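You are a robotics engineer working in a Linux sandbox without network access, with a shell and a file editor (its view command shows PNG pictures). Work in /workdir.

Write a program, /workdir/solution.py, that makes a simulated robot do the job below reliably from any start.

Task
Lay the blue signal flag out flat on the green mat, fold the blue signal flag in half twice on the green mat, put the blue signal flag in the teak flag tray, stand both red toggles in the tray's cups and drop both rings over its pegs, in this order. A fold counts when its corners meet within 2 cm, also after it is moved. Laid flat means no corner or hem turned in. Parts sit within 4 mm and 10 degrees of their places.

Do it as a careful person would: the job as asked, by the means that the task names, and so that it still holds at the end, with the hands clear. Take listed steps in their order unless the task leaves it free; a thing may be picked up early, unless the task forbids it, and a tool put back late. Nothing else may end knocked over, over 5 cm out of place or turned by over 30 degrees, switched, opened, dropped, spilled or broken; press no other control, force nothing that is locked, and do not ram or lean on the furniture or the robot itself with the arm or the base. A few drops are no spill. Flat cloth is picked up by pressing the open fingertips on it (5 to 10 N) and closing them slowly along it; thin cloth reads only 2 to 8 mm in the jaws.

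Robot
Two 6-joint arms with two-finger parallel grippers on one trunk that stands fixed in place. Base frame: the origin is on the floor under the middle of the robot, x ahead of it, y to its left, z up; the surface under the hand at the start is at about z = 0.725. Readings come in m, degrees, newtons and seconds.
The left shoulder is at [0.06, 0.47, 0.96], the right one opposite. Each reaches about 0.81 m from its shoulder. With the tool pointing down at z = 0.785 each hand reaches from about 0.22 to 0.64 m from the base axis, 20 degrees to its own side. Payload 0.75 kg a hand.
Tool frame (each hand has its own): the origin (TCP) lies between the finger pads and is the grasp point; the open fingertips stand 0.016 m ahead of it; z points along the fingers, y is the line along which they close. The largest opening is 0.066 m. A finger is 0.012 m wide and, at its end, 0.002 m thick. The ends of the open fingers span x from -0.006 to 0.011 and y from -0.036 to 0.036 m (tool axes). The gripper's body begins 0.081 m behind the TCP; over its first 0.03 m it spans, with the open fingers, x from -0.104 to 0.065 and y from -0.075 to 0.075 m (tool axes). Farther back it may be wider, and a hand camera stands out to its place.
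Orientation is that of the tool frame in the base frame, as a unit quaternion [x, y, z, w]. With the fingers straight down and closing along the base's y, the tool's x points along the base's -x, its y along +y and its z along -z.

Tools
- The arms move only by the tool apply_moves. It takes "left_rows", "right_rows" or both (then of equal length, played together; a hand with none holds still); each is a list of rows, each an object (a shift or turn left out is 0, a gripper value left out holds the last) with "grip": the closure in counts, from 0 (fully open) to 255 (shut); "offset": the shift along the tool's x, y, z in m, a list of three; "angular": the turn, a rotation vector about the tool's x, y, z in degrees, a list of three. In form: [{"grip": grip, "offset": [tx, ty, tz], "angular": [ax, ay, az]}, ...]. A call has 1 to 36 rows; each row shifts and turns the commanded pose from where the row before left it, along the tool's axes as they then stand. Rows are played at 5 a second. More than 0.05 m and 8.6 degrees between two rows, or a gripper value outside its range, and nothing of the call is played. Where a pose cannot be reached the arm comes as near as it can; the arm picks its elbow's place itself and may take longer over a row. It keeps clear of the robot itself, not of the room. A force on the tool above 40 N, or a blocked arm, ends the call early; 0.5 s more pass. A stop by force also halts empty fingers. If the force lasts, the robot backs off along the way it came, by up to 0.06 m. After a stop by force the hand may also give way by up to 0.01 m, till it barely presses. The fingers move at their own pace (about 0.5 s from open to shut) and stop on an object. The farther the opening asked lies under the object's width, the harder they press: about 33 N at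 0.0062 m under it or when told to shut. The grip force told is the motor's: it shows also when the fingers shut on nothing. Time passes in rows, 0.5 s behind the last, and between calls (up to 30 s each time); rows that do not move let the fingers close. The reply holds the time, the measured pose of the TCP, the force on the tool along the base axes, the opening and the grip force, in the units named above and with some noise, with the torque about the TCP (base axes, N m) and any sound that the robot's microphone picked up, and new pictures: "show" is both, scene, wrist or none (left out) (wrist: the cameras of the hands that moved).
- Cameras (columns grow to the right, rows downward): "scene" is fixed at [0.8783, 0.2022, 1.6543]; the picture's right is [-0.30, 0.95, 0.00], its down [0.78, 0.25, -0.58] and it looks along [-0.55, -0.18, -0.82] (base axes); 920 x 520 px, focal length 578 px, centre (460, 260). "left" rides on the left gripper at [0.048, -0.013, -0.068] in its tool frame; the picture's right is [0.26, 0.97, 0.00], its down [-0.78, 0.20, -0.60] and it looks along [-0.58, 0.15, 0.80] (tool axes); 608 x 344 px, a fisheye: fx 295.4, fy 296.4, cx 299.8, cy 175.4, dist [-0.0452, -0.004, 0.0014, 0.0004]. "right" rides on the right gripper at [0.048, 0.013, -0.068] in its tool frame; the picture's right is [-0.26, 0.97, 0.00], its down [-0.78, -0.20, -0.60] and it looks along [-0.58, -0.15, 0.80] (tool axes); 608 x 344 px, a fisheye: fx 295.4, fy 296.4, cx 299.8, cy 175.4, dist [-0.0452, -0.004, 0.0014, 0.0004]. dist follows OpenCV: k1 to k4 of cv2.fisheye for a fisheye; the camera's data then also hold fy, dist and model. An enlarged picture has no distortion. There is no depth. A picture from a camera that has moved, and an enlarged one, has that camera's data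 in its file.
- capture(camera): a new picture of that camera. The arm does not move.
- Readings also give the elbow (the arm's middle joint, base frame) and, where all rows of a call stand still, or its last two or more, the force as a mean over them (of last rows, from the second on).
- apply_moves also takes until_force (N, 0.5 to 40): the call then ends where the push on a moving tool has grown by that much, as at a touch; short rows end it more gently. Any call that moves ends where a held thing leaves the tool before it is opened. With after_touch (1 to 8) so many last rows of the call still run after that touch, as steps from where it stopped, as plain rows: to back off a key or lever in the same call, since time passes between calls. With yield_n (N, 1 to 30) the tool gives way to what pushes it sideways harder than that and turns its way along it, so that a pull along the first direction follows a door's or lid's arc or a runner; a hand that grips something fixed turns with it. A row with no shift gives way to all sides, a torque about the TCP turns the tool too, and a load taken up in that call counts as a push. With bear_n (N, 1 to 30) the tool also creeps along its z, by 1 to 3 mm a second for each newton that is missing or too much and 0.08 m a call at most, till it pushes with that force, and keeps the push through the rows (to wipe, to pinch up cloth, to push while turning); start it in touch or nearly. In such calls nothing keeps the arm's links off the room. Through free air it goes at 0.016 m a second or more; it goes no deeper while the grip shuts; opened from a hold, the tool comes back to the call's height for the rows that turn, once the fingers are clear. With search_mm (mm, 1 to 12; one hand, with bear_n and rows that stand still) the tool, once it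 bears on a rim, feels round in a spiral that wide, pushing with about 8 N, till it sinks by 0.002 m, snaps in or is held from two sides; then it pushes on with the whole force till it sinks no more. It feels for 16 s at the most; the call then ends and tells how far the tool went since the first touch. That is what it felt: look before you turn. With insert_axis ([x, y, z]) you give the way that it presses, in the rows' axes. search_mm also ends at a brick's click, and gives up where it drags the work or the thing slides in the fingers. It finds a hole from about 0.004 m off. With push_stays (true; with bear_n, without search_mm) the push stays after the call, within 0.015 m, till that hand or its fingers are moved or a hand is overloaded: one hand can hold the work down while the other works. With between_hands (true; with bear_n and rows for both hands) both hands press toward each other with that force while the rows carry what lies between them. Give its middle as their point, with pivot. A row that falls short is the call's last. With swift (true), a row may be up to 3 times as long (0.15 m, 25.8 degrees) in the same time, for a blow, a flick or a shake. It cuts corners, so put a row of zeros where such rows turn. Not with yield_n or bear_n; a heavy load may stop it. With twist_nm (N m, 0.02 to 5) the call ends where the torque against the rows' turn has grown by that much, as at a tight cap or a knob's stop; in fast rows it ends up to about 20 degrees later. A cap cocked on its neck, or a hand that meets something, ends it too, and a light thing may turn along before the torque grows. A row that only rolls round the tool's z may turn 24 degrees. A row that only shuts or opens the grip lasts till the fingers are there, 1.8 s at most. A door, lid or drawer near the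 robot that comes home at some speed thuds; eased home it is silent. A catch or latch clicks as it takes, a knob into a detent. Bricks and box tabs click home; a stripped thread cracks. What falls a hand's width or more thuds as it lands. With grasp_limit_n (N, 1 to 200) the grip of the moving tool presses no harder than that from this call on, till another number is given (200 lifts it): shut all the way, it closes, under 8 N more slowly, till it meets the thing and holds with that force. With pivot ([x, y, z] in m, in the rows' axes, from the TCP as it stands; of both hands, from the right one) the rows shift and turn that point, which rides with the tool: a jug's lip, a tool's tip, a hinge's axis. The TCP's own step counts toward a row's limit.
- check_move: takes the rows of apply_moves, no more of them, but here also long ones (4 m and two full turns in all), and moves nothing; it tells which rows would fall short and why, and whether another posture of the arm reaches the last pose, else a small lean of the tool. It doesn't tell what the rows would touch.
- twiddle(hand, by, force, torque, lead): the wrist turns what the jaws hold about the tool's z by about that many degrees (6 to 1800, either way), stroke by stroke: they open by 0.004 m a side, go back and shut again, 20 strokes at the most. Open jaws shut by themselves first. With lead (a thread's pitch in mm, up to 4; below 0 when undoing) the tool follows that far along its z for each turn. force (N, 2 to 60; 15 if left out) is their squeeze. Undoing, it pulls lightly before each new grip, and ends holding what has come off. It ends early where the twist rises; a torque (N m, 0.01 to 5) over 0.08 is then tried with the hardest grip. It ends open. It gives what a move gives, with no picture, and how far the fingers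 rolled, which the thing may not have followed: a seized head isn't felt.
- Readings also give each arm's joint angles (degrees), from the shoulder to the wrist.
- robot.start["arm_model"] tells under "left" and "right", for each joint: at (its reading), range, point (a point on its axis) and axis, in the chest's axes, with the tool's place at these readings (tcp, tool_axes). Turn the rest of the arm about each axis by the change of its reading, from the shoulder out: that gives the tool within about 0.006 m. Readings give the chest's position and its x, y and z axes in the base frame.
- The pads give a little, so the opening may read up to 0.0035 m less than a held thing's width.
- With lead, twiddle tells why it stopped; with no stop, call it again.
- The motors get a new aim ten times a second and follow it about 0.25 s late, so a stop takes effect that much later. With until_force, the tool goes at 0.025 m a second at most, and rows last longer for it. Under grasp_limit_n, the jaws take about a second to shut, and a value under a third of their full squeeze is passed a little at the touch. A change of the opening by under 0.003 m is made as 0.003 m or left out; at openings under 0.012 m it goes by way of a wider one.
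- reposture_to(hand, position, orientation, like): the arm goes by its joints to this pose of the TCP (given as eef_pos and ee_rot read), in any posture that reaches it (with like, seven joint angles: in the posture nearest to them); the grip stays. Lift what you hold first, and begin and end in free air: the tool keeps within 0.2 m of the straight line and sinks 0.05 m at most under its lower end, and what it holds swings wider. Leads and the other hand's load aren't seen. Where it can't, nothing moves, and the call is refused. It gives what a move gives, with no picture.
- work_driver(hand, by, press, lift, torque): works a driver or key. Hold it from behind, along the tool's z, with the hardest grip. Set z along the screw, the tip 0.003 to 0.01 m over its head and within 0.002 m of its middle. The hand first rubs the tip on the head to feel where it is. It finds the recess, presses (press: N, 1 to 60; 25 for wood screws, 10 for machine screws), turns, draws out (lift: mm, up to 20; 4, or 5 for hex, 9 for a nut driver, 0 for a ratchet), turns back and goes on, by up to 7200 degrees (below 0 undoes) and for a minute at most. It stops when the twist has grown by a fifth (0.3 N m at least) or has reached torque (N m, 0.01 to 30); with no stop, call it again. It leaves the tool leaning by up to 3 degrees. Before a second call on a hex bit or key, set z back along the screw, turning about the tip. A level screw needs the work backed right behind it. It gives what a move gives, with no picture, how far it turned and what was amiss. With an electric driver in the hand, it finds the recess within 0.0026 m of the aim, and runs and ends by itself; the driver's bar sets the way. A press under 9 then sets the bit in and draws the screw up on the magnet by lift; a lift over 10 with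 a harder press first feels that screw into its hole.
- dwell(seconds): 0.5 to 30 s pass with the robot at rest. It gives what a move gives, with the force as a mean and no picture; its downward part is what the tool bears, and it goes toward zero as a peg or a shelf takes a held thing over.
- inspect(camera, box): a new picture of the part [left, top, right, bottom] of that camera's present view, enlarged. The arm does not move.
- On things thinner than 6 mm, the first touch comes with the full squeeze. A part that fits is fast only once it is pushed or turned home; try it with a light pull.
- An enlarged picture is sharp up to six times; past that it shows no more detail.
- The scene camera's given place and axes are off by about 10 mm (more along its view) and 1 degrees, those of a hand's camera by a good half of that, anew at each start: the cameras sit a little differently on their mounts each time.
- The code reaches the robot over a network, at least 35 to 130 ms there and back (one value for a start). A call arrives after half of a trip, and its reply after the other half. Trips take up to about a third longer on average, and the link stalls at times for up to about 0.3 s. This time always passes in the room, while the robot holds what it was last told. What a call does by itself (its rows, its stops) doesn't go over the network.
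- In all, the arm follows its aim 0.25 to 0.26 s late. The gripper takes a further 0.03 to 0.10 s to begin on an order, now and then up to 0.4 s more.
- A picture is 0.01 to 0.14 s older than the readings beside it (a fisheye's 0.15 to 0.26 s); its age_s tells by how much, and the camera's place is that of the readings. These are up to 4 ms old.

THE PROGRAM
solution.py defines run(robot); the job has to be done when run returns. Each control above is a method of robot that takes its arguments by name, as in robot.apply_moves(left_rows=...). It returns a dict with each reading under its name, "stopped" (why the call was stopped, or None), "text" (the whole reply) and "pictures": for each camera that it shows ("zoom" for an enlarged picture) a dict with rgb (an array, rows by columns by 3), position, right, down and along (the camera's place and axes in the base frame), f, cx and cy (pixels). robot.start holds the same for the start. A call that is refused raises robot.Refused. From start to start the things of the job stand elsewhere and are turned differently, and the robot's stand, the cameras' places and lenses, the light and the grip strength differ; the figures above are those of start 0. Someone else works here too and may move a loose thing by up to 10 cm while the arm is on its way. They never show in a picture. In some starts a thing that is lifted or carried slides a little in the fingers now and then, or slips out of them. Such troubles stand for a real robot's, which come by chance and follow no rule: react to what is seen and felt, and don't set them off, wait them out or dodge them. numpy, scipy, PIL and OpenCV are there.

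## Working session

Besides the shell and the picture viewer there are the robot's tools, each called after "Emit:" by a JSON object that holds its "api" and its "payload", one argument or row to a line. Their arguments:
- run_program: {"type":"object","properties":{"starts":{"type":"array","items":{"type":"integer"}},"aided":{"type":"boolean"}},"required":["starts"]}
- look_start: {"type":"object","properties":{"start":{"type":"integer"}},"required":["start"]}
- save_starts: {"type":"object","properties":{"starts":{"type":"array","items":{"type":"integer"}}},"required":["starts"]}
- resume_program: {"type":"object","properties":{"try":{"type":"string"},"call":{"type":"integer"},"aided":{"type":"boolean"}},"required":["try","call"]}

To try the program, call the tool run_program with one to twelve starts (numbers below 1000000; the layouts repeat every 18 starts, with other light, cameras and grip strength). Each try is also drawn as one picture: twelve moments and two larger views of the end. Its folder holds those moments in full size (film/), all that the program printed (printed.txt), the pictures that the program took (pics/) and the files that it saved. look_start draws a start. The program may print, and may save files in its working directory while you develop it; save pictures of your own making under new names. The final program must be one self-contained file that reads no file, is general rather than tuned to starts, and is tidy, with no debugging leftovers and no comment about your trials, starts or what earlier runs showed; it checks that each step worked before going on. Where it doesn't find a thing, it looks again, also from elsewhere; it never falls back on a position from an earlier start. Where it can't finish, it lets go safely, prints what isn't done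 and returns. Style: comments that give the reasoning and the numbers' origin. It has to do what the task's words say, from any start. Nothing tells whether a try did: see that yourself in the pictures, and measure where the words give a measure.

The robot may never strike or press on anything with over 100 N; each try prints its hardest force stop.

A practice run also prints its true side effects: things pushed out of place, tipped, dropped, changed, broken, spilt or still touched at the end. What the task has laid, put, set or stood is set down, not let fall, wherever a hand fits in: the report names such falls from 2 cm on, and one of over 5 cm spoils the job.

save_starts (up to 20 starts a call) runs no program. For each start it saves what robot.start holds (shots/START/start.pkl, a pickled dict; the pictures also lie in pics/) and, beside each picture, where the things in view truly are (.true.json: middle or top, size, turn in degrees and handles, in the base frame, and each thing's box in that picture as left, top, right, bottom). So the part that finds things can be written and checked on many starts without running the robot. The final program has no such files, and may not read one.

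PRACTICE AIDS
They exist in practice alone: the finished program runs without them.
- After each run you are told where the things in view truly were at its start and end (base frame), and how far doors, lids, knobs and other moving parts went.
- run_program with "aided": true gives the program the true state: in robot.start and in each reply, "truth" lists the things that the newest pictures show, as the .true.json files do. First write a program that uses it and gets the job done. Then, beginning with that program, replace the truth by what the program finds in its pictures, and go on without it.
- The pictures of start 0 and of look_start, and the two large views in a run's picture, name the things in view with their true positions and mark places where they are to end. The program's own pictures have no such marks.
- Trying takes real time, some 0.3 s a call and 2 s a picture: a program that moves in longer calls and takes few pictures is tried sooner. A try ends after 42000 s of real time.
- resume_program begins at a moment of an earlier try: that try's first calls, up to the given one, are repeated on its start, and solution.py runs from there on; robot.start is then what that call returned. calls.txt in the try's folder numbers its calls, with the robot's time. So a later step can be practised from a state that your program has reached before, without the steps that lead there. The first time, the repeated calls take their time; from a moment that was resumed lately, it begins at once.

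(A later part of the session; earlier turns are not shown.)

```bash
cd /workdir; cat src/65_fold.py
```

```text
# ---------------------------------------------------------------- folding the flag

# Both folds are made alike: the middle line is pinched up, the two halves hang down
# side by side, and a quick swing lays them down trailing behind the hand. So the
# corners meet by symmetry, and no fingertip has to part one thin layer from another.

# The near right and far left corners are creased and curl toward the flag's upper side. With the
# near half laid on top, and then the left half, both curl downward and are pressed flat.
FOLD_LINE = 0.48       # where the first fold is laid down: the hanging cloth clears the platform
DOUBLED = 0.117        # the fold's roll takes up some cloth, so the open hems lie only this far from that line
# One row each: the way still to go, the height, and how far the hand leans the way it goes.
# The way shrinks faster than the height, so the hems touch down trailing and do not roll under.
FIRST_SWING = [(0.113, 0.112, 22), (0.032, 0.052, 16), (0.006, 0.025, 9), (0.0, 0.014, 6)]
SECOND_SWING = [(0.16, 0.13, 20), (0.07, 0.058, 4), (0.035, 0.022, -8)]
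# The lift before the second swing: the share of the way to the swing's start, and the height.
SECOND_LIFT = [(0, 0.02), (0, 0.06), (0.05, 0.11), (0.2, 0.155), (0.45, 0.185), (0.72, 0.198), (0.92, 0.198),
               (1, 0.19)]


def swing(rig, rows):
    """Play one pose a row, fast enough for the hanging cloth to trail as it lands."""
    rig.run({arm: arm.line(poses, [1] * len(poses)) for arm, poses in rows.items()}, swift=True, free=False)


def release(rig, poses):
    """Lower the fold to these poses, open a little and draw the fingers off it along their length."""
    rig.move(poses, 0.06, grasp_limit_n=200)
    rig.hold(list(poses), 2, jaws={arm: 0.015 for arm in poses})
    rig.move({arm: shifted(T, -0.045 * T[:3, 2]) for arm, T in poses.items()}, 0.08)


def take_up(rig, arms):
    """Take the push off after a pinch and firm the grip; tells whether there is cloth in it."""
    rig.run({arm: [arm.joints] for arm in arms}, push={arm: -UP for arm in arms}, grasp_limit_n=20)
    dbg('grip', rig, arms)
    return has_cloth(arms)


def first_fold(rig, corners, place):
    """Double the flat flag, near hem on far hem. Tells whether the hands kept their hold."""
    arms, opening, force, goals = rig.arms, 0.044, 9.0, {}
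    for arm, near, far in zip(arms, corners, corners[::-1]):
        along = unit(far.point - near.point)
        inward = -arm.side * np.cross(UP, along)
        # The half that lands on top comes out 6 mm short, so the pinch is made off the middle.
        spot = (near.point + far.point) / 2 + 0.016 * inward + 0.001 * along
        goals[arm] = tips_at(spot, leaning(arm, [spot + UP * 0.04], bearing(inward), 5))
    rig.travel(lifted(goals, 0.04), 0.05, jaws={arm: opening for arm in arms})
    press(rig, goals, force, {arm: opening for arm in arms}, 0.006)
    dbg('aim', rig, goals)
    pinch(rig, goals, force, opening)
    dbg('pinched', rig)
    taken = {arm: arm.pose for arm in arms}
    span = min(np.linalg.norm(tips_of(taken[rig.left]) - tips_of(taken[rig.right])) + 0.003, FLAG[1] - 0.034)
    # Each half hangs 0.128 m, and its hem clears the mat by 30 mm when the swing begins.
    height, start = (FLAG[0] - opening) / 2 + 0.03, FOLD_LINE - 0.258

    def hands(x, height, tilt):
        return {arm: tips_at([x, place[1] + arm.side * span / 2, TABLE + height],
                             tilted(attitude(-arm.side * 90, 5), AHEAD, tilt)) for arm in arms}

    def by_arm(steps):
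        return {arm: [step[arm] for step in steps] for arm in arms}

    if take_up(rig, arms):
        x = np.mean([tips_of(T)[0] for T in taken.values()])
        rig.move(by_arm([lifted(taken, 0.03), hands(x, height, 0), hands(start, height, 25)]), 0.12, rest=3)
    if not has_cloth(arms):
        release(rig, lifted(taken, 0.012))
        return False
    # The swing stops 30 mm short; the slow rest of the way draws the layers straight.
    swing(rig, by_arm([hands(FOLD_LINE - 0.03 - way, height, tilt) for way, height, tilt in FIRST_SWING]))
    release(rig, hands(FOLD_LINE, 0.006, -22))
    return True


def open_corners(rig, outline):
    """The points of the doubled flag's left and right open corners, or None if it does not lie straight."""
    expected = {rig.left: outline[0], rig.right: outline[1]}
    views = rig.peer({arm: tips_at(c.spot(0.015, 0.0, 0.062), attitude(bearing(c.inward), 12))
                      for arm, c in expected.items()}, 0.05, jaws={arm: JAW for arm in expected})
    dbg('keep', rig, 'layers', *views.values())
    left, right = (c.seen(views[arm], lengths=(0.08, 0.07)) for arm, c in expected.items())
    if left and right and abs(np.linalg.norm(left.point - right.point) - FLAG[1]) < 0.014:
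        return left.point, right.point
    return None


def second_fold(rig, mat, arm, left, right):
    """Double the flag again, given its open corners. Returns where it then lies, or None."""
    opening, force, yaw = 0.065, 10.0, bearing(left - right) - 90
    # The pinch is near the middle of the doubled flag's depth, so that it hangs straight.
    aim = spot = (left + right) / 2 + 0.06 * heading(yaw) + 0.001 * LEFT
    goal = tips_at(spot, leaning(arm, [spot + UP * 0.05], yaw))
    rig.travel({arm: shifted(goal, UP * 0.05), rig.other(arm): resting_place(rig.other(arm))}, 0.07,
               jaws={arm: opening})
    for attempt in range(3):
        press(rig, {arm: shifted(goal, aim - spot)}, force, {arm: opening}, 0.012)
        # A miss across the flag counts twice at its corners.
        miss = (tips_of(arm.pose) - spot) * [1, 1, 0]
        dbg('aim2', rig, arm, goal)
        if abs(miss[1]) < 0.002 or attempt == 2:
            break
        aim = aim - 0.6 * miss
        let_up(rig, [arm])
    pinch(rig, {arm: goal}, force, opening, slowly=True)
    dbg('shape', rig, 'pinched')
    taken, lean = tips_of(arm.pose), np.degrees(np.arccos(-goal[2, 2]))

    def hand(xy, height, tilt, askew=0.0):
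        def pose(give):
            R = tilted(attitude(askew * yaw, askew * lean), -LEFT, tilt - arm.side * give)
            return tips_at(at(xy, TABLE + height), R)
        return pose(first_good(range(0, 50, 2), lambda give: arm.stretch(pose(give)) < REACH - 0.01))

    # The fold is laid down where this arm reaches both ends of the 0.275 m swing.
    end = np.array([mat.place[0] - 0.03, -0.05 if arm is rig.left else -0.15, TABLE])
    rows = [hand(taken + share * (end + 0.275 * LEFT - taken), height, share * 30, 1 - share)
            for share, height in SECOND_LIFT]
    rows += [hand(end + way * LEFT, height, tilt) for way, height, tilt in SECOND_SWING]
    # Given time, the hanging layers would sag apart; so lift and swing are one motion.
    if take_up(rig, [arm]):
        swing(rig, {arm: rows})
    if not has_cloth([arm]):
        release(rig, {arm: shifted(arm.pose, UP * 0.01)})
        return None
    release(rig, {arm: hand(end, 0.008, -22)})
    dbg('shape', rig, 'FOLD2')
    return end + 0.075 * LEFT


def fold_flag(rig, mat, keeper):
    """Lay the flag flat and fold it twice; returns where the folded flag lies."""
    retire(rig, rig.arms)
    place = choose_place(rig, mat)
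    for _ in range(4):
        keeper.find()
        keeper.make_room(0.32, place[1] - FLAG[1] / 2 - 0.012)
        if first_fold(rig, lay_flat(rig, mat, place), place):
            break
    else:
        raise Trouble("the flag slips from the fingers")
    dbg('pairs', rig, 'FOLD1')
    outline = corners_from([at([FOLD_LINE - DOUBLED + 0.068, place[1]] + way[:2] * [0.068, FLAG[1] / 2], TABLE)
                            for way in DIAGONALS])
    arm = rig.right if place[1] < 0 else rig.left
    for _ in range(6):
        corners = open_corners(rig, outline)
        middle = corners and second_fold(rig, mat, arm, *corners)
        if middle is not None:
            cloth = folded_flag(rig, middle)
            dbg('log', 'folded size', mm(np.ptp(cloth, axis=0)))
            if np.ptp(cloth, axis=0).max() < 0.6 * FLAG[1]:
                join_corners(rig, arm, cloth, heading(130), TABLE, anyway=True)
                return middle
        # A ruck is drawn out as it was from the flat flag; both layers go with the fingertips.
        survey = Survey(rig, mat, outline)
        if survey.corners:
            spread(rig, survey, [FOLD_LINE - DOUBLED, place[1]], 0.055)
    raise Trouble("the second fold does not come about")


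# ---------------------------------------------------------------- bringing the corners together

def folded_flag(rig, middle):
    """The points that the folded flag covers, as the right hand sees them about here."""
    arm = rig.right
    for turned in (0, 50):
        view = rig.peer({arm: lookout(arm, middle, 0.28, turned, -5), rig.left: resting_place(rig.left)},
                        jaws={arm: JAW})[arm]
        dbg('keep', rig, 'bundle', view)
        plan = Plan(view, middle, 0.24, TABLE + 0.012, 0.002)
        parts = blobs(closed(opened(is_blue(smooth(plan.rgb)), 1) & view.shows(plan.points), 3), 1500)
        if parts:
            return plan.points[parts[0]]
    raise Trouble("the folded flag is not to be found")


def view_tips(rig, arm, near, out):
    """The folded flag's corner tips near a point and the way they point, from close by."""
    for turned in (0, -30, 30):
        # The left hand looks at them from outside, the right one over the flag.
        point = near + UP * 0.06 - arm.side * 0.005 * out
        pose = tips_at(point, leaning(arm, [point], bearing(-arm.side * out) + turned, 12))
        view = rig.peer({arm: pose, rig.other(arm): resting_place(rig.other(arm))}, 0.06, jaws={arm: JAW})[arm]
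        zoom = rig.close_up(arm, view, box_corners(near - [0.06, 0.06, 0], near + [0.06, 0.06, 0]))
        dbg('keep', rig, 'tips', view, zoom)
        found = loose_corners(zoom, near, out)
        dbg('tips', rig, near, found)
        if found:
            return found
    raise Trouble("the flag's corners are not to be seen")


def squeeze(rig, arm, first, second, out):
    """Set a fingertip on each of two corners and shut the jaws; returns where the corners then lie.

    Each corner swings about the flag's middle. The hand draws outward meanwhile,
    or the cloth would only buckle and spring back.
    """
    force, opening = 9.0, np.clip(np.linalg.norm(first - second) + 0.006, 0.026, JAW)
    square = unit(np.cross(first - second, UP))
    spot, pull = (first + second) / 2 - 0.009 * out, 0.4 * opening * out
    R = leaning(arm, [spot + pull + UP * 0.03], bearing(-arm.side * square * np.sign(square @ out)), 10)
    # A leaning fingertip touches with the edge that lies 8.5 mm off the tool's axis.
    goal = tips_at(at(spot - 0.0085 * R[:, 0], spot[2]), R)
    dbg('log', 'squeeze', mm(opening), 'out', round(bearing(out)), 'yaw', round(bearing(-R[:, 0])), 'lean', round(np.degrees(np.arccos(-R[2, 2]))))
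    # The fingertips come down on a slant, which strokes curled tips outward instead of folding them in.
    for height, back, speed in ((0.04, 0.014, 0.15), (0.02, 0.014, 0.07), (0.009, 0.007, 0.04), (0.0005, 0, 0.03)):
        rig.move({arm: shifted(resting(goal), UP * height - out * back)}, speed, free=back > 0, jaws={arm: opening})
    bear(rig, [arm], force)
    stroke(rig, {arm: goal}, force, {arm: [[opening]]})
    dbg('aim', rig, {arm: goal})
    dbg('shape', rig, 'down')
    start = tips_of(arm.pose)
    for share in np.linspace(0, 1, 4 if opening > 0.03 else 3)[1:]:
        width = opening + share * (0.003 - opening)
        if rig.move({arm: tips_at(at(start + share * pull, tips_of(arm.pose)[2]), R)}, 0.03,
                    push={arm: force * (0.4 * out - UP)}, jaws={arm: width})["stopped"]:
            arm.push = np.zeros(3)
            bear(rig, [arm], force)
        stroke(rig, {arm: goal}, force, {arm: [[width]]})
    rig.run({arm: [arm.joints] * 2}, push={arm: -UP}, jaws={arm: 0.012})
    rig.move({arm: [shifted(arm.pose, UP * h) for h in (0.004, 0.008, 0.035)]}, 0.1)
    dbg('shape', rig, 'SQ')
    return (first + second) / 2 + pull


def join_corners(rig, arm, cloth, out, level, anyway=False):
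    """See that the folded flag's four corners meet; they point about this way and lie on this level.

    With anyway they are squeezed at least once, for a white tip on the white strip does not show.
    """
    near = at(cloth[np.argmax(cloth @ out)], level)
    # The curled tips stand up to 12 mm above the lowest, which leaves 16 mm of the 20 allowed.
    enough = 0.013 if anyway else 0.016
    for attempt in range(5):
        tips, way = view_tips(rig, arm, near, out)
        spread = np.linalg.norm(tips[:, None] - tips, axis=2).max()
        if anyway and attempt == 0:
            # The hidden tip lies back along the strip from the leftmost one.
            tips = np.vstack([tips, tips[np.argmin(tips @ np.cross(UP, way))] + 0.01 * AHEAD])
        elif spread < enough:
            return
        # A squeeze helps corners that lie side by side, not those that lie one behind the other.
        pairs = [(a, b) for a, b in itertools.combinations(tips, 2)
                 if abs((a - b) @ np.cross(UP, way)) > max(0.8 * abs((a - b) @ way), 0.005)]
        if not pairs or attempt == 4:
            break
        near = squeeze(rig, arm, *max(pairs, key=lambda pair: np.linalg.norm(pair[0] - pair[1])), way)
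    if spread > 0.02:
        dbg('log', 'WOULD GIVE UP', mm(spread))
        dbg('keep', rig, 'none'); return
        raise Trouble("the flag's corners do not meet")


# ---------------------------------------------------------------- putting the flag into the tray

def scoop(rig, edge, yaw):
    """Take all layers at the second fold: one fingertip holds them down, the other slides under."""
    arm, opening, force = rig.right, 0.056, 6.0

    def axes(yaw):
        return leaning(arm, [edge + UP * 0.05 + heading(yaw + 90) * (opening - 0.012)], yaw)
    # Far to the left the hand rather turns outward than leans by over 16 degrees.
    yaw = first_good([yaw, yaw + 15, yaw + 30], lambda yaw: -axes(yaw)[2, 2] > np.cos(np.radians(17)))
    across = heading(yaw + 90)
    goal = dipped(tips_at(edge + across * (opening / 2 - 0.012), axes(yaw)), -across, 0.0007, opening)
    rig.travel({arm: shifted(goal, UP * 0.06)}, 0.07, jaws={arm: opening})
    press(rig, {arm: goal}, force, {arm: opening}, 0.025)
    stroke(rig, {arm: goal}, force, {arm: [[opening]]})
    rig.move({arm: tips_at(tips_of(arm.pose) + across * (opening - 0.005) / 2, goal[:3, :3])}, 0.016,
             push={arm: -force * UP}, jaws={arm: 0}, rest=2)
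    rig.run({arm: [arm.joints]}, push={arm: -UP})
    dbg('shape', rig, 'scooped')
    return has_cloth([arm])


def stow_flag(rig, keeper, middle):
    """Draw the folded flag by its fold over the tray's left wall, till all of it lies inside."""
    arm = rig.right
    for _ in range(5):
        tray = keeper.find()
        cloth = folded_flag(rig, middle)
        middle, inside = at(cloth.mean(0), TABLE), tray.holds(cloth, 0.003).mean()
        dbg('log', 'bundle', mm(middle[:2]), 'inside', inside.round(3))
        dbg('shape', rig, 'seen')
        if inside > 0.99:
            return join_corners(rig, arm, cloth, heading(tray.yaw + 130), TABLE + Tray.FLOOR)
        yaw = tray.yaw if inside > 0.2 else 0.0
        own = (cloth - middle) @ turn(UP * np.radians(yaw))
        edge = middle + heading(yaw + 90) * own[np.abs(own[:, 0]) < 0.015, 1].min()
        edge[2] += Tray.FLOOR * tray.holds(edge)
        if scoop(rig, edge, yaw):
            # Left of the tray's middle, height, and how far the hand leans the way it goes.
            steps = [(0.16, 0.07, 20), (0.06, 0.055, 20), (-0.06, 0.035, 5), (-0.06, 0.016, 0)]
            now = apply(inverse(tray.pose), tips_of(arm.pose))[1]
            path = [tips_at(tray.world([Tray.INSIDE[0], min(left, now), height]),
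                            tilted(attitude(tray.yaw), -tray.pose[:3, 1], tilt)) for left, height, tilt in steps]
            rig.move({arm: [shifted(arm.pose, UP * 0.03)] + path}, 0.1)
            dbg('shape', rig, 'in')
            middle = at(tips_of(arm.pose), TABLE) + 0.08 * tray.pose[:3, 1]
        rig.hold([arm], 2, jaws={arm: 0.024})
    raise Trouble("the flag does not go into the tray")
```

```bash
cd /workdir; cat src/20_arm.py src/40_touch.py
```

```text
# ---------------------------------------------------------------- arms and cameras

HAND = 0.2      # from the wrist's centre to the TCP, as in the arm model
# How far each joint trails its command through friction, measured in free air.
STICTION = np.radians([0.2, 1.0, 0.5, 0.25, 0.42, 0.35])
# The torque per radian of lead, from how far the hand gives under a known push.
STIFFNESS = np.array([200.0, 200.0, 170.0, 30.0, 45.0, 30.0])


class SceneCamera:
    name = "scene"

    def __init__(self):
        self.mount, self.balance = np.zeros(6), np.ones(3)

    def camera_pose(self, told, joints):
        return told @ nudge(self.mount)


class Arm:
    """One arm: its kinematics, its calibration and the pose last commanded.

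    The readings come from the motors, so the true pose is that of joints which
    stand off by small constant angles. All callers work in true poses.
    """

    def __init__(self, name, start):
        self.name, self.side = name, 1 if name == "left" else -1
        model = start["arm_model"][name]
        self.real = [j for j, axis in enumerate(model["axis"]) if np.any(axis)]
        chest = frame(np.array(start["chest axes"]).T, start["chest position"])
        self.axes = unit(np.array(model["axis"])[self.real] @ chest[:3, :3].T)
        self.points = apply(chest, np.array(model["point"])[self.real])
        self.zero = np.radians(model["at"])[self.real]
        self.limits = np.radians(model["range"])[self.real]
        u, _, v = np.linalg.svd(np.array(model["tool_axes"]).T)
        self.home = chest @ frame(u @ v, model["tcp"])
        self.shoulder = self.points[1]
        self.offsets, self.mount, self.balance = np.zeros(6), np.zeros(6), np.ones(3)
        self.joints = self.zero
        self.read(start)
        self.command, self.grip, self.push = self.joints, 0.0, np.zeros(3)

    def read(self, reply):
        def get(key):
            return reply[f"{self.name}_{key}"]
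        self.told = frame(Rotation.from_quat(get("ee_rot")).as_matrix(), get("eef_pos"))
        # The pose is read more finely than the joint angles, so these are refined from it.
        self.joints = self.solve(self.told, np.radians(get("joint angles"))[self.real])[0]
        self.width, self.force = get("grip_width"), np.array(get("ft_force"))

    def chain(self, q):
        """Tool pose, joint axes and a point on each axis at the joint angles q."""
        T, axes, points = np.eye(4), [], []
        for axis, point, angle in zip(self.axes, self.points, q - self.zero):
            axes.append(T[:3, :3] @ axis)
            points.append(T[:3, :3] @ point + T[:3, 3])
            R = turn(axis * angle)
            T = T @ frame(R, point - R @ point)
        return T @ self.home, np.array(axes), np.array(points)

    def solve(self, goal, q=None):
        """Joint angles for a tool pose by damped Newton steps, and whether they reach it."""
        q = np.array(self.joints if q is None else q)
        for _ in range(60):
            T, axes, points = self.chain(q)
            # The hand's length weighs turns against shifts.
            miss = np.r_[goal[:3, 3] - T[:3, 3], HAND * rotvec(goal[:3, :3] @ T[:3, :3].T)]
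            if np.linalg.norm(miss) < 5e-5:
                return q, True
            J = np.c_[np.cross(axes, T[:3, 3] - points), HAND * axes].T
            step = np.linalg.solve(J.T @ J + 1e-5 * np.eye(6), J.T @ miss)
            q = np.clip(q + step * min(1, 0.3 / np.abs(step).max()), *self.limits.T)
        return q, False

    def posture(self, goal):
        """The usual joint angles (elbow up, wrist bent down) for a pose, or None."""
        azimuth = self.outward(goal[:3, 3] - HAND * goal[:3, 2])
        roll = wrapped(bearing(goal[:3, 1]) - 90 - azimuth)
        for guess in (roll, roll - 360 * np.sign(roll)):
            q, reached = self.solve(goal, np.radians([-self.side * azimuth, 20, 100, 0, 60,
                                                      self.side * np.clip(guess, -170, 170)]))
            if reached and q[4] > 0:
                return q
        return None

    def error(self, q):
        """What turns a pose as read at the joint angles q into the true one."""
        return self.chain(q + self.offsets)[0] @ inverse(self.chain(q)[0])

    def camera_pose(self, told, joints):
        return self.error(joints) @ told @ nudge(self.mount)

    @property
    def pose(self):
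        return self.chain(self.joints + self.offsets)[0]

    def outward(self, point):
        return bearing(np.asarray(point)[:2] - self.shoulder[:2])

    def stretch(self, goal):
        """Distance from shoulder to wrist; the arm is straight at 0.606 m."""
        return np.linalg.norm(goal[:3, 3] - HAND * goal[:3, 2] - self.shoulder)

    def line(self, goals, counts):
        """Joint angles (as read) along straight lines through true poses."""
        q, last, track = self.joints + self.offsets, self.pose, []
        for goal, n in zip(goals, counts):
            for i in range(n):
                q = self.solve(between(last, goal, (i + 1) / n), q)[0]
                track.append(q - self.offsets)
            dbg('reach', self, goal, q)
            last = goal
        return track

    def bend(self, q, force):
        """The lead of each joint that makes the fingertips push with this force."""
        T, axes, points = self.chain(q)
        return np.cross(axes, tips_of(T) - points) @ force / STIFFNESS

    def commands(self, track, push):
        """Joint commands for a track: each joint is led by as much as friction holds it back.

        The push of the fingertips changes to the new one over the first rows.
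        """
        lead = self.command - self.joints - self.bend(self.joints, self.push)
        last, out = self.joints, []
        for i, q in enumerate(track):
            lead = np.clip(lead + 6 * (q - last), -STICTION, STICTION)
            share = min(1, (i + 1) / min(len(track), 3))
            out.append(q + lead + self.bend(q, self.push + share * (push - self.push)))
            last = q
        self.push = push
        return out

    def reckon(self, track):
        """Correct the command, which the robot does not report, after a move in free air.

        Pressing and stops shift it, but a joint that has just moved trails it by its stiction.
        """
        first = max(len(track) - 4, 0)
        asked, went = track[-1] - track[first], self.joints - track[first]
        moving = (np.abs(asked) > 1.5 * STICTION) | (first == 0) & (went * np.sign(asked) > 0.002)
        lead = np.clip(self.command - self.joints, -STICTION, STICTION)
        self.command = self.joints + np.where(moving, np.sign(asked) * STICTION, lead)


class Rig:
    """Both arms and the three cameras behind the robot's calls."""

    def __init__(self, robot):
        self.robot = robot
        self.left, self.right = self.arms = [Arm(n, robot.start) for n in ("left", "right")]
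        self.scene = SceneCamera()
        self.reply = robot.start

    def other(self, arm):
        return self.right if arm is self.left else self.left

    def look(self, camera, box=None):
        if box is None:
            picture = self.robot.capture(camera=camera.name)["pictures"][camera.name]
        else:
            box = [int(round(b)) for b in box]
            picture = self.robot.inspect(camera=camera.name, box=box)["pictures"]["zoom"]
        return View(picture, camera, getattr(camera, "joints", None))

    def play(self, commands, grips=None, **options):
        """Send each arm through its list of joint commands, one row each."""
        rows = {arm: [] for arm in commands}
        for k in range(len(next(iter(commands.values())))):
            ends = {arm: (arm.chain(arm.command)[0], arm.chain(c[k])[0]) for arm, c in commands.items()}
            # A row may shift by 0.05 m and turn by 8.6 degrees; swift ones by three times that.
            scale = 3 if options.get("swift") else 1
            n = max(count_rows(A, B, 0.049 * scale, 0.148 * scale) for A, B in ends.values())
            for arm, (A, B) in ends.items():
                arm.command = commands[arm][k]
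                for i in range(n):
                    step = inverse(between(A, B, i / n)) @ between(A, B, (i + 1) / n)
                    rows[arm].append({"offset": step[:3, 3].round(6).tolist(),
                                      "angular": np.degrees(rotvec(step[:3, :3])).round(4).tolist()})
                    if grips and arm in grips:
                        arm.grip = rows[arm][-1]["grip"] = float(np.clip(grips[arm][k], 0, 255))
        for first in range(0, len(rows[arm]), 36):
            part = {a.name + "_rows": r[first:first + 36] for a, r in rows.items()}
            self.reply = self.robot.apply_moves(**part, **options)
            for arm in self.arms:
                arm.read(self.reply)
            if self.reply["stopped"]:
                dbg('log', 'STOP', self.reply['t'], self.reply['stopped'][:70])
                for arm in commands:
                    arm.command = arm.joints
                break
        return self.reply

    def run(self, tracks, rest=0, free=True, jaws=None, push=None, **options):
        """Follow joint tracks, while the jaws go evenly to the given openings."""
        count = len(next(iter(tracks.values())))
        grips = {arm: np.linspace(arm.grip, 255 * (1 - width / JAW), count + 1)[1:]
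                 for arm, width in (jaws or {}).items()}
        commands = {arm: arm.commands(track, push[arm] if push else np.zeros(3))
                    for arm, track in tracks.items()}
        starts = {arm: arm.joints for arm in tracks}
        reply = self.play({arm: c + c[-1:] * rest for arm, c in commands.items()},
                          {arm: np.r_[g, [g[-1]] * rest] for arm, g in grips.items()}, **options)
        if free and not push and not reply["stopped"] and "bear_n" not in options:
            for arm, track in tracks.items():
                arm.reckon([starts[arm]] + track)
        return reply

    def move(self, paths, speed=0.15, **options):
        """Move on straight lines through true poses, the arms in step; speed is in m/s."""
        paths = {arm: p if isinstance(p, list) else [p] for arm, p in paths.items()}
        counts = np.max([[count_rows(A, B, speed / 5, 0.13) for A, B in zip([arm.pose] + p, p)]
                         for arm, p in paths.items()], axis=0)
        return self.run({arm: arm.line(p, counts) for arm, p in paths.items()}, **options)

    def travel(self, goals, height=0.08, **options):
        """Go up till all of each hand is so far above the table, across, and down to the goals."""
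        def raised(T):
            lowest = min(apply(T, BODY_POINTS)[:, 2].min(), tips_of(T)[2] - 0.033 * abs(T[2, 1]))
            return shifted(T, UP * max(0.0, TABLE + height - lowest))
        ways = {arm: [arm.pose, raised(arm.pose), raised(goal), goal] for arm, goal in goals.items()}
        postures = {arm: arm.posture(way[2]) for arm, way in ways.items()}
        if any(q is None for q in postures.values()):
            raise Trouble("a place is out of reach")
        tracks = {arm: [arm.joints] for arm in goals}
        for leg in range(3):
            count = max(count_rows(way[leg], way[leg + 1], 0.046, 0.135) for way in ways.values())
            if all(np.allclose(way[leg], way[leg + 1], atol=0.004) for way in ways.values()) and leg != 1:
                continue
            for arm, way in ways.items():
                q = first = tracks[arm][-1] + arm.offsets
                for share in np.arange(1, count + 1) / count:
                    T = between(way[leg], way[leg + 1], share)
                    if leg == 1:
                        # The joints choose the way round, so that none of them meets its stop.
                        q = first + share * (postures[arm] - first)
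                        T[:3, :3] = arm.chain(q)[0][:3, :3]
                        T[0, 3] += max(0.0, 0.015 - platform_gap(T))
                    q = arm.solve(T, q)[0]
                    tracks[arm].append(q - arm.offsets)
        return self.run({arm: track[1:] for arm, track in tracks.items()}, **options)

    def peer(self, goals, height=0.08, **options):
        """Travel to these poses and return what each hand's camera sees there."""
        # The pictures are up to 0.26 s old, so the hands rest a moment first.
        reply = self.travel(goals, height, rest=2, show="wrist", **options)
        return {arm: View(reply["pictures"][arm.name], arm, arm.joints) for arm in goals}

    def close_up(self, camera, view, points):
        """An enlarged picture round these points; view is the camera's present whole picture."""
        pixels, size = view.pixels(np.array(points)), np.array(view.rgb.shape[1::-1])
        low, high = np.clip(pixels.min(0), 0, size - 50), np.clip(pixels.max(0), 50, size)
        return self.look(camera, np.r_[low, np.maximum(high, low + 50)])

    def home_in(self, goals, heights, force=10.0):
        """Come down over the goals by these heights; tells whether the way was free.

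        Each step makes up for the last one's miss. Joints that keep turning one way
        are not held up by their stiction, so three steps mostly end within 1 mm;
        if the hand is still too high, the last one is made again.
        """
        for step, height in enumerate(list(heights) + [heights[-1]] * 2):
            if step >= len(heights) and all(arm.pose[2, 3] < T[2, 3] + height + 0.0025 for arm, T in goals.items()):
                break
            reply = self.move(lifted(goals, height), 0.07)
            if reply["stopped"] or any(arm.force[2] > force for arm in goals):
                return False
        return True

    def hold(self, arms, rows, jaws=None, **options):
        """Stand still for so many rows, while the jaws go to the given openings."""
        grips = {arm: np.linspace(arm.grip, 255 * (1 - width / JAW), rows + 1)[1:]
                 for arm, width in (jaws or {}).items()}
        return self.play({arm: [arm.command] * rows for arm in arms}, grips, **options)


def count_rows(A, B, shift, twist):
    """How many rows lead from one pose to another within these steps."""
    return int(np.ceil(max(np.linalg.norm(B[:3, 3] - A[:3, 3]) / shift,
                           np.linalg.norm(rotvec(A[:3, :3].T @ B[:3, :3])) / twist, 1)))
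# ---------------------------------------------------------------- handling cloth

def tilted(R, way, degrees):
    """Tool axes turned so that the top of the hand leans the given way."""
    return turn(np.cross(UP, way) * np.radians(degrees)) @ R


def leaning(arm, points, yaw, least=0):
    """Tool axes that lean toward the bearing yaw just enough for the fingertips to reach the points."""
    return attitude(yaw, first_good(range(least, 38, 2), lambda lean: all(
        arm.stretch(tips_at(point, attitude(yaw, lean))) < REACH - 0.005 for point in points)))


def rolled(T, angle):
    """The pose with the line between its fingertips so many radians off level."""
    axis = unit(np.cross(T[:3, 1], UP))
    return tips_at(tips_of(T), turn(axis * (angle - np.arcsin(T[2, 1]))) @ T[:3, :3])


def resting(T):
    """The pose raised so that the lowest edge of leaning fingertips is where their middle was."""
    return shifted(T, -UP * min(x * T[2, 0] for x in (-0.0035, 0.0085)))


def press(rig, goals, force, openings, clear):
    """Set the fingertips down on their goals, aiming from so far above, and bear on them."""
    goals = {arm: resting(T) for arm, T in goals.items()}
    rig.move(lifted(goals, clear + 0.02), 0.2, jaws=openings)
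    rig.home_in(goals, (clear + 0.008, clear))
    rig.move(lifted(goals, 0.0005), 0.04, free=False)
    bear(rig, list(goals), force)


def bear(rig, arms, force):
    """Push straight down until each hand feels this force."""
    asked = {arm: force for arm in arms}
    for _ in range(4):
        rig.run({arm: [arm.joints] * 2 for arm in arms}, rest=1,
                push={arm: -UP * f for arm, f in asked.items()})
        # On the way down the joints' friction adds about 2 N to the reading.
        felt = {arm: arm.force[2] - 2.0 for arm in arms}
        if all(-0.2 < f / force - 1 < 0.7 for f in felt.values()):
            return
        asked = {arm: np.clip(asked[arm] + 0.5 * (force - felt[arm]), 0.6 * force, 1.6 * force)
                 for arm in arms}


def let_up(rig, arms):
    """Take the push off first, so that the fingertips rise without plucking at the cloth."""
    rig.run({arm: [arm.joints] * 2 for arm in arms}, push={arm: -UP for arm in arms})
    rig.move({arm: [shifted(arm.pose, UP * h) for h in (0.004, 0.008, 0.035)] for arm in arms}, 0.1)


def levelling(arm, slope):
    """The command that gives the line between the fingertips this slope, by the wrist alone."""
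    T, axes, _ = arm.chain(arm.joints + arm.offsets)
    step = np.linalg.solve(axes[3:].T, (slope - np.arcsin(T[2, 1])) * unit(np.cross(T[:3, 1], UP)))
    lead = step + STICTION[3:] * np.clip(step / 0.003, -1, 1)
    return np.r_[arm.command[:3], (arm.joints + arm.bend(arm.joints, arm.push))[3:] + lead]


def stroke(rig, goals, force, stages):
    """Slide the bearing fingertips through stages of openings; each stage lists those of its rows.

    Half a degree of slope would lift one fingertip off the cloth, so it is
    corrected between the stages.
    """
    slopes = {arm: np.arcsin(T[2, 1]) for arm, T in goals.items()}
    for stage in zip(*(stages[arm] for arm in goals)):
        for _ in range(3):
            reply = rig.play({arm: [levelling(arm, slopes[arm])] * len(stage[0]) for arm in goals},
                             {arm: 255 * (1 - np.array(w) / JAW) for arm, w in zip(goals, stage)})
            dbg('stroke', rig, goals, slopes)
            if not reply["stopped"]:
                break
            # Cloth that creeps under the pads can read as a slip, which ends the call and the push.
            for arm in goals:
                arm.push = np.zeros(3)
            stage = [w[-1:] for w in stage]
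            bear(rig, list(goals), force)


def pinch(rig, goals, force, opening, slowly=False):
    """Shut the bearing fingers; a ridge of cloth rises between them."""
    stages = [[opening], [opening - 0.006], [opening - 0.013], [opening / 2 - 0.0025], [0, 0]]
    if slowly:
        # The gripper takes no smaller steps than 3 mm, and none at all under 12 mm.
        stages = [[opening]] + np.array_split(np.arange(opening, 0.012, -0.0033)[1:], 4) + [[0, 0, 0]]
    stroke(rig, goals, force, {arm: stages for arm in goals})


def has_cloth(arms):
    """Empty jaws read no opening at all, a ridge of this cloth 1.5 mm and more."""
    return all(arm.width > 0.0006 for arm in arms)


def dipped(T, way, dip, opening):
    """The pose with the fingertip on the given side lower than the other one by dip."""
    return rolled(T, -dip / opening * np.sign(T[:3, 1] @ way))


def drag(rig, goals, force):
    """Slide the bearing fingertips to new places; the cloth goes with them."""
    def to_go(arm):
        return (tips_of(goals[arm]) - tips_of(arm.pose)) * [1, 1, 0]
    # The cloth's friction on the mat is about half of the push.
    ways = {arm: to_go(arm) / (np.linalg.norm(to_go(arm)) + 0.004) for arm in goals}
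    if rig.move({arm: tips_at(tips_of(arm.pose) + to_go(arm) - 0.01 * ways[arm], T[:3, :3])
                 for arm, T in goals.items()}, 0.05,
                push={arm: force * (0.5 * ways[arm] - UP) for arm in goals})["stopped"]:
        return
    dbg('aim', rig, goals)
    # The soft arms run on or lag by some millimetres, so the rest of the way is measured.
    steps = {arm: arm.solve(shifted(arm.pose, to_go(arm)), arm.joints + arm.offsets)[0]
             - arm.offsets - arm.joints for arm in goals}
    rig.play({arm: [arm.command + share * steps[arm] for share in (0.5, 1)] for arm in goals})
    dbg('aim', rig, goals)
```

```bash
cd /workdir; cat src/45_flag_sight.py src/60_flag.py src/90_run.py
```

```text
# ---------------------------------------------------------------- seeing the flag

FLAG = np.array([0.300, 0.378])    # depth and width of the spread flag, measured
HOIST = 0.024                      # width of the white strip along its left hem
# The corners' order: near left, near right, far right, far left.
DIAGONALS = np.array([[-1, 1, 0], [-1, -1, 0], [1, -1, 0], [1, 1, 0]])


class Border:
    """Where the flag ends in a picture: points on the table, with outward normals.

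    White is much like the grey table, so it counts as flag only on a given mat;
    beyond that mat's edge the white strip is taken to lie left of the blue.
    """

    def __init__(self, view, middle, half, step, mat=None):
        plan = Plan(view, middle, half, TABLE + 0.001, step)
        rgb = smooth(plan.rgb)
        cloth, green = is_blue(rgb), is_green(rgb)
        if mat is not None and green.any():
            white = ~green & (rgb.min(2) > 0.95 * np.median(rgb[green, 1]))
            rows = round(HOIST / step)
            strip = cv2.dilate(opened(cloth, 1).astype(np.uint8), np.ones((rows, 1)), anchor=(0, rows - 1)) > 0
            cloth = closed(cloth | np.where(mat.covers(plan.points, 0.003), white, strip), 3)
        cloth = sum(blobs(opened(cloth, 1), 3e-4 / step ** 2), np.zeros(cloth.shape))
        p, n = edges(smooth(255 * cloth, 1.5), 20)
        inside, outside = (sample(rgb, p + n * d / step) for d in (0.005, -0.005))
        # Where the black robot lies outside, it only hides the flag.
        free = is_green(outside) | (outside[:, 0] > 0.6 * inside[:, 2])
        self.points = plan.world(p[free]) * [1, 1, 0] + TABLE * UP
        self.normals = np.c_[-n[free], np.zeros(free.sum())]
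        self.step = step

    def extreme(self, way):
        return self.points[np.argmax(self.points @ way)] if len(self.points) else None

    def bulge(self, point, out):
        """How far beyond this point the border passes it."""
        off = self.points - point
        near = (self.normals @ out > 0.5) & (np.abs(off @ np.cross(UP, out)) < 0.008) & (np.abs(off @ out) < 0.03)
        return np.median(off[near] @ out) if near.any() else 0.0

    def hem(self, start, along, out, length, within):
        """The hem that runs about so from start, as (point, direction), or None."""
        s, d = (self.points - start) @ along, (self.points - start) @ out
        keep = (self.normals @ out > 0.85) & (s > 0.005) & (s < length) & (np.abs(d) < within)
        s, d = s[keep], d[keep]
        if len(s) < 5:
            return None
        # Of all slopes up to 11 degrees, take the line that has most points within 1.5 mm.
        offsets = np.sort(d - np.linspace(-0.2, 0.2, 21)[:, None] * s)
        votes = np.array([np.searchsorted(o, o + 0.003) - np.arange(len(o)) for o in offsets])
        i, j = np.unravel_index(np.argmax(votes), votes.shape)
        on = np.abs(d - (i - 10) * 0.02 * s - offsets[i, j] - 0.0015) < 0.002
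        if on.sum() * self.step < max(0.012, 0.2 * length):
            return None
        s, d = s[on], d[on]
        # A short piece tells little about the slope, which then stays as expected.
        slope = np.mean((s - s.mean()) * d) / (s.var() + 0.008 ** 2)
        return start + (d.mean() - slope * s.mean()) * out, unit(along + slope * out)


class Corner:
    """A corner of the flag, with the directions in which its side hem and cross hem leave it."""

    def __init__(self, point, along, inward):
        self.point, self.along, self.inward = at(point, TABLE), unit(along), unit(inward)

    def spot(self, along, inward, height=0.0):
        return self.point + along * self.along + inward * self.inward + height * UP

    def seen(self, view, within=0.025, lengths=(0.1, 0.1)):
        """This corner as the picture shows it, where the lines of its hems cross; or None.

        A curled tip misleads, so the lines are better than the tip itself.
        """
        strip = HOIST if self.inward[1] < 0 else 0.0
        border = Border(view, self.spot(0.04, 0.04 + strip), 0.1, 0.0007)
        start = self.spot(0, strip)
        side = border.hem(start, self.along, -self.inward, lengths[0], within)
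        cross = border.hem(start, self.inward, -self.along, lengths[1], within)
        if side is None or cross is None:
            return None
        steps = np.linalg.solve(np.c_[side[1], -cross[1]][:2], (cross[0] - side[0])[:2])
        return Corner(side[0] + steps[0] * side[1] - strip * cross[1], side[1], cross[1])


def corners_from(points):
    """The four corners of a quadrilateral, given as points in the usual order."""
    return [Corner(points[i], points[3 - i] - points[i], points[i ^ 1] - points[i]) for i in range(4)]


def rough_flag(rig, mat):
    """The flag's corners from the scene camera, as its farthest points along the diagonals."""
    border = Border(rig.look(rig.scene), (0.48, 0.0), np.array([0.29, 0.48]), 0.002, mat)
    if len(border.points) < 100:
        return None
    return corners_from([border.extreme(way) for way in DIAGONALS])


def loose_corners(view, near, out):
    """The corner tips that stand out of the folded flag near a point, and the way they point.

    out is about the way from the flag's middle to them. Returns None if there are none.
    """
    plan = Plan(view, near, 0.075, near[2] + 0.004, 0.0004)
    rgb = smooth(plan.rgb, 0.8)
    r, g, b = channels(rgb)
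    # White cloth takes on a little of the colour of the mat or the tray under it.
    white = (b > 0.72 * r) & (r > 0.93 * g) & (g > 0.45 * np.percentile(g, 99))
    clear = view.shows(plan.points, 1)
    parts = blobs(closed((is_blue(rgb) | white | (b > 1.15 * np.maximum(r, g)) & (b > 60)) & clear, 2), 3000)
    if not parts:
        return None
    contour = max(cv2.findContours(parts[0].astype(np.uint8), cv2.RETR_EXTERNAL, cv2.CHAIN_APPROX_NONE)[0], key=len)[:, 0]
    points = plan.world(contour)
    # How far the outline turns round each point, over 4 mm to either side.
    before, after = unit(points - np.roll(points, 10, 0)), unit(np.roll(points, -10, 0) - points)
    sharpness = np.degrees(np.arctan2(-np.cross(before, after)[:, 2] + 0.05, np.sum(before * after, 1)))
    ground = (is_green(rgb) | is_wood(rgb)) & clear
    outside = plan.cells(points + 0.003 * unit(before - after))
    whole = ndimage.binary_erosion(clear, iterations=12)[contour[:, 1], contour[:, 0]]
    tips = points[(sharpness > 55) & (sharpness == ndimage.maximum_filter1d(sharpness, 13, mode="wrap"))
                  & whole & (sample(ground.astype(float), outside) > 0.5)]
    if not len(tips):
        return None
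    # Every corner is equally far from the flag's middle; what lies well behind is a ripple in a hem.
    tips = tips[tips @ out > (tips @ out).max() - 0.03]
    cloth = plan.points[parts[0]]
    cloth = cloth[np.linalg.norm(cloth - tips.mean(0), axis=1) < 0.055]
    return tips - 0.004 * UP, unit(tips.mean(0) - cloth.mean(0))
# ---------------------------------------------------------------- spreading the flag

AHEAD, LEFT = np.array([1.0, 0.0, 0.0]), np.array([0.0, 1.0, 0.0])


def choose_place(rig, mat):
    """Where to spread the flag, as (near hem, middle line): on the mat and clear of the board."""
    things = wooden_things(rig.look(rig.scene))
    board = [part[:, 1].min() for part in things if part[:, 1].min() > mat.place[1]]
    clutter = min(board, default=mat.place[1] + MAT[1] / 2) - 0.012
    room = (MAT[1] - FLAG[1]) / 2 - 0.012
    # Both hands reach best near the robot's middle line, but one of them has to reach the flag's middle.
    best = 0.03 if mat.place[1] > 0.02 else -0.03
    middle = min(np.clip(best, mat.place[1] - room, mat.place[1] + room), clutter - FLAG[1] / 2)
    return np.array([mat.place[0] - FLAG[0] / 2 + 0.005, max(middle, mat.place[1] - room)])


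def flat_corners(place):
    return corners_from([at(place + [FLAG[0] / 2, 0] + way[:2] * FLAG / 2, TABLE) for way in DIAGONALS])


def view_sides(rig, corners):
    """Each hand's picture of its side of the flag."""
    hems = {rig.left: (corners[0], corners[3]), rig.right: (corners[1], corners[2])}

    def poses(apart):
        return {arm: lookout(arm, (a.spot(0.02, 0.05) + b.spot(0, 0.05)) / 2 + apart * arm.side * LEFT,
                             0.28, -arm.side * 100) for arm, (a, b) in hems.items()}
    # Over a flag that is bunched up, the two hands would meet.
    apart = first_good(np.arange(0, 0.16, 0.01), lambda apart: hand_gap(*poses(apart).values()) > 0.03)
    return rig.peer(poses(apart), jaws={arm: JAW for arm in hems})


def shortfalls(corners):
    """How much shorter than the flag's own its left, near, right and far hems measure."""
    points = np.array([corner.point for corner in corners])
    return np.tile(FLAG, 2) - np.linalg.norm(points - np.roll(points, 1, 0), axis=1)


class Survey:
    """The flag as the hands see it from both sides; its corners are None if they do not."""

    def __init__(self, rig, mat, expected):
        views, sides = view_sides(rig, expected), [rig.left, rig.right, rig.right, rig.left]
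        dbg('keep', rig, 'sides', *views.values())
        middle = np.mean([corner.point for corner in expected], axis=0)
        self.borders = {arm: Border(view, middle + LEFT * arm.side * 0.13, np.array([0.24, 0.16]), 0.001, mat)
                        for arm, view in views.items()}
        tips = [self.borders[arm].extreme(way) for arm, way in zip(sides, DIAGONALS)]
        self.corners, self.flat = None, False
        if any(tip is None for tip in tips):
            return
        self.corners = corners_from(tips)
        # The far left tip curls up and so seems to lie 6 mm farther off than it does.
        self.short = shortfalls(self.corners) + [0.006, 0, 0.002, 0]
        exact = [corner.seen(views[arm], 0.04, (0.14, 0.08)) for corner, arm in zip(self.corners, sides)]
        dbg('corners', rig, 'outer', self.corners)
        dbg('corners', rig, 'exact', exact)
        # A corner that is turned in would leave a gap; one that only curls up moves 12 mm at most.
        whole = all(corner is None or np.linalg.norm(tip - corner.point) < 0.016
                    for tip, corner in zip(tips, exact))
        exact = corners_from([tip if corner is None else corner.point for tip, corner in zip(tips, exact)])
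        # The old pleats leave waves that take up some 15 mm of the width even when it is drawn taut.
        across = np.abs(shortfalls(exact)[1::2])
        dbg('log', 'short', mm(self.short), mm(across), whole)
        if whole and self.short[::2].max() < 0.011 and across.max() < 0.026 and across.sum() < 0.04:
            self.corners, self.flat = exact, True


def spread(rig, survey, place, station):
    """Press on both side hems and draw them to where they belong.

    The station counts from the near corners, or back from the far ones if it is negative.
    """
    force, goals, hems, ends = 6.0, {}, {}, {}
    pair = survey.corners[:2] if station > 0 else survey.corners[:1:-1]
    # On the left the fingers have to stay on the white strip, clear of the pleats.
    for arm, corner, inset in zip(rig.arms, pair, (0.015, 0.022)):
        out = arm.side * np.sign(station) * np.cross(UP, corner.along)
        first, second = (corner.spot(abs(station) + s * JAW, 0) for s in (-0.5, 0.5))
        first, second = (p + out * survey.borders[arm].bulge(p, out) for p in (first, second))
        hems[arm] = (first + second) / 2, arm.side * np.sign(station) * unit(np.cross(UP, second - first))
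        spot = hems[arm][0] - inset * hems[arm][1]
        goals[arm] = tips_at(spot, leaning(arm, [spot + UP * 0.05], bearing(-hems[arm][1]), 15))
    rig.travel(lifted(goals, 0.05), 0.05)
    press(rig, goals, force, {arm: JAW for arm in goals}, 0.008)
    for arm, (hem, out) in hems.items():
        # Taut cloth would rise in a ridge between the hands, so each leaves 4.5 mm of slack.
        y = place[1] + arm.side * (FLAG[1] / 2 - 0.0045 - (hem - tips_of(arm.pose)) @ out)
        end = at([place[0] + 0.004 + station % FLAG[0], y], TABLE)
        ends[arm] = tips_at(end, leaning(arm, [end], -arm.side * 90, 15))
    drag(rig, ends, force)
    let_up(rig, rig.arms)


def draw_out(rig, survey, place, arm):
    """Pull a ruck out of this arm's side: the other hand takes the near hem, this one the far hem."""
    force, other = 6.0, rig.other(arm)
    near, far = survey.corners[::3] if arm is rig.left else survey.corners[1:3]
    # The other hand reaches 0.16 m across the robot's middle line.
    inset = max(0.04, arm.side * near.point[1] - 0.16)
    own, opposite = survey.short[::2] if arm is rig.left else survey.short[2::-2]
    gain = own + (opposite - own) * inset / FLAG[1] - 0.003
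    back = np.clip(near.point[0] - place[0], 0, gain)
    spots = {other: near.spot(0.025, inset), arm: far.spot(0.03, inset)}
    ways = {other: -back * near.along, arm: (gain - back) * near.along}
    goals = {a: tips_at(p, leaning(a, [p + UP * 0.05, p + ways[a]], a.outward(p), 6)) for a, p in spots.items()}
    # The hands go there and back in turn, for their ways cross.
    for a in (arm, other):
        rig.travel({a: shifted(goals[a], UP * 0.05)}, 0.05, jaws={a: 0.02})
    press(rig, goals, force, {a: 0.02 for a in goals}, 0.008)
    drag(rig, {a: shifted(a.pose, ways[a]) for a in goals}, force)
    let_up(rig, rig.arms)
    retire(rig, [other])


def lay_flat(rig, mat, place):
    """Bring the flag to lie flat at the place, and return its corners."""
    expected = None
    for _ in range(9):
        if expected is None:
            retire(rig, rig.arms)
            expected = rough_flag(rig, mat) or flat_corners(place)
        survey = Survey(rig, mat, expected)
        dbg('state', rig, f'flat={survey.flat}', [])
        if survey.corners is None:
            expected = None
            continue
        middle = np.mean([corner.point for corner in survey.corners], axis=0)[:2]
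        if survey.flat and np.abs(middle - place - [FLAG[0] / 2, 0]).max() < 0.025:
            return survey.corners
        left, near, right, far = survey.short
        if min(near, far) > 0.04 or survey.flat:
            # The white strip shows widest a little short of the middle.
            spread(rig, survey, place, 0.135)
        elif max(left, right) > 0.011:
            draw_out(rig, survey, place, rig.left if left > right else rig.right)
        else:
            spread(rig, survey, place, 0.07 if near > far else -0.07)
        expected = flat_corners(place)
    raise Trouble("the flag does not lie flat")
# ---------------------------------------------------------------- the job

STEPS = ["lay the flag flat and fold it twice", "put the flag in the tray", "stand the toggles in the cups",
         "drop the rings over the pegs", "slide the tray back to its place"]


def job(rig):
    """Do the steps in their order; yields after each one that has been seen to hold."""
    mat, keeper = calibrate(rig), TrayKeeper(rig)
    dbg('calibrated', rig, mat)
    mover, places = PartMover(rig, keeper), [(Toggle, Tray.CUPS), (Ring, Tray.PEGS)]
    middle = fold_flag(rig, mat, keeper)
    yield
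    stow_flag(rig, keeper, middle)
    dbg('shape', rig, 'STOWED')
    yield
    for kind, sockets in places:
        mover.stow(kind, sockets)
        yield
    keeper.put_back()
    # The parts are looked at once more after that ride, and put right if need be.
    for kind, sockets in places:
        mover.stow(kind, sockets)
    keeper.put_back()
    dbg('shape', rig, 'END')
    yield


def let_go_safely(rig):
    """Lower whatever a hand still holds until it touches, open, and take both hands clear."""
    for arm in rig.arms:
        if arm.grip > 250 and arm.width > 0.0006:
            down = at(tips_of(arm.pose), TABLE + 0.003) - tips_of(arm.pose)
            rig.move({arm: shifted(arm.pose, down)}, 0.05, free=False, until_force=8)
            rig.hold([arm], 2, jaws={arm: min(arm.width + 0.012, JAW)})
    retire(rig, rig.arms)


def run(robot):
    rig, undone = Rig(robot), list(STEPS)
    try:
        for _ in job(rig):
            undone.pop(0)
    except (Trouble, robot.Refused) as trouble:
        print(f"Stopped: {trouble}.")
    print("Not done: " + "; ".join(undone) + "." if undone else "All done.")
    let_go_safely(rig)
```

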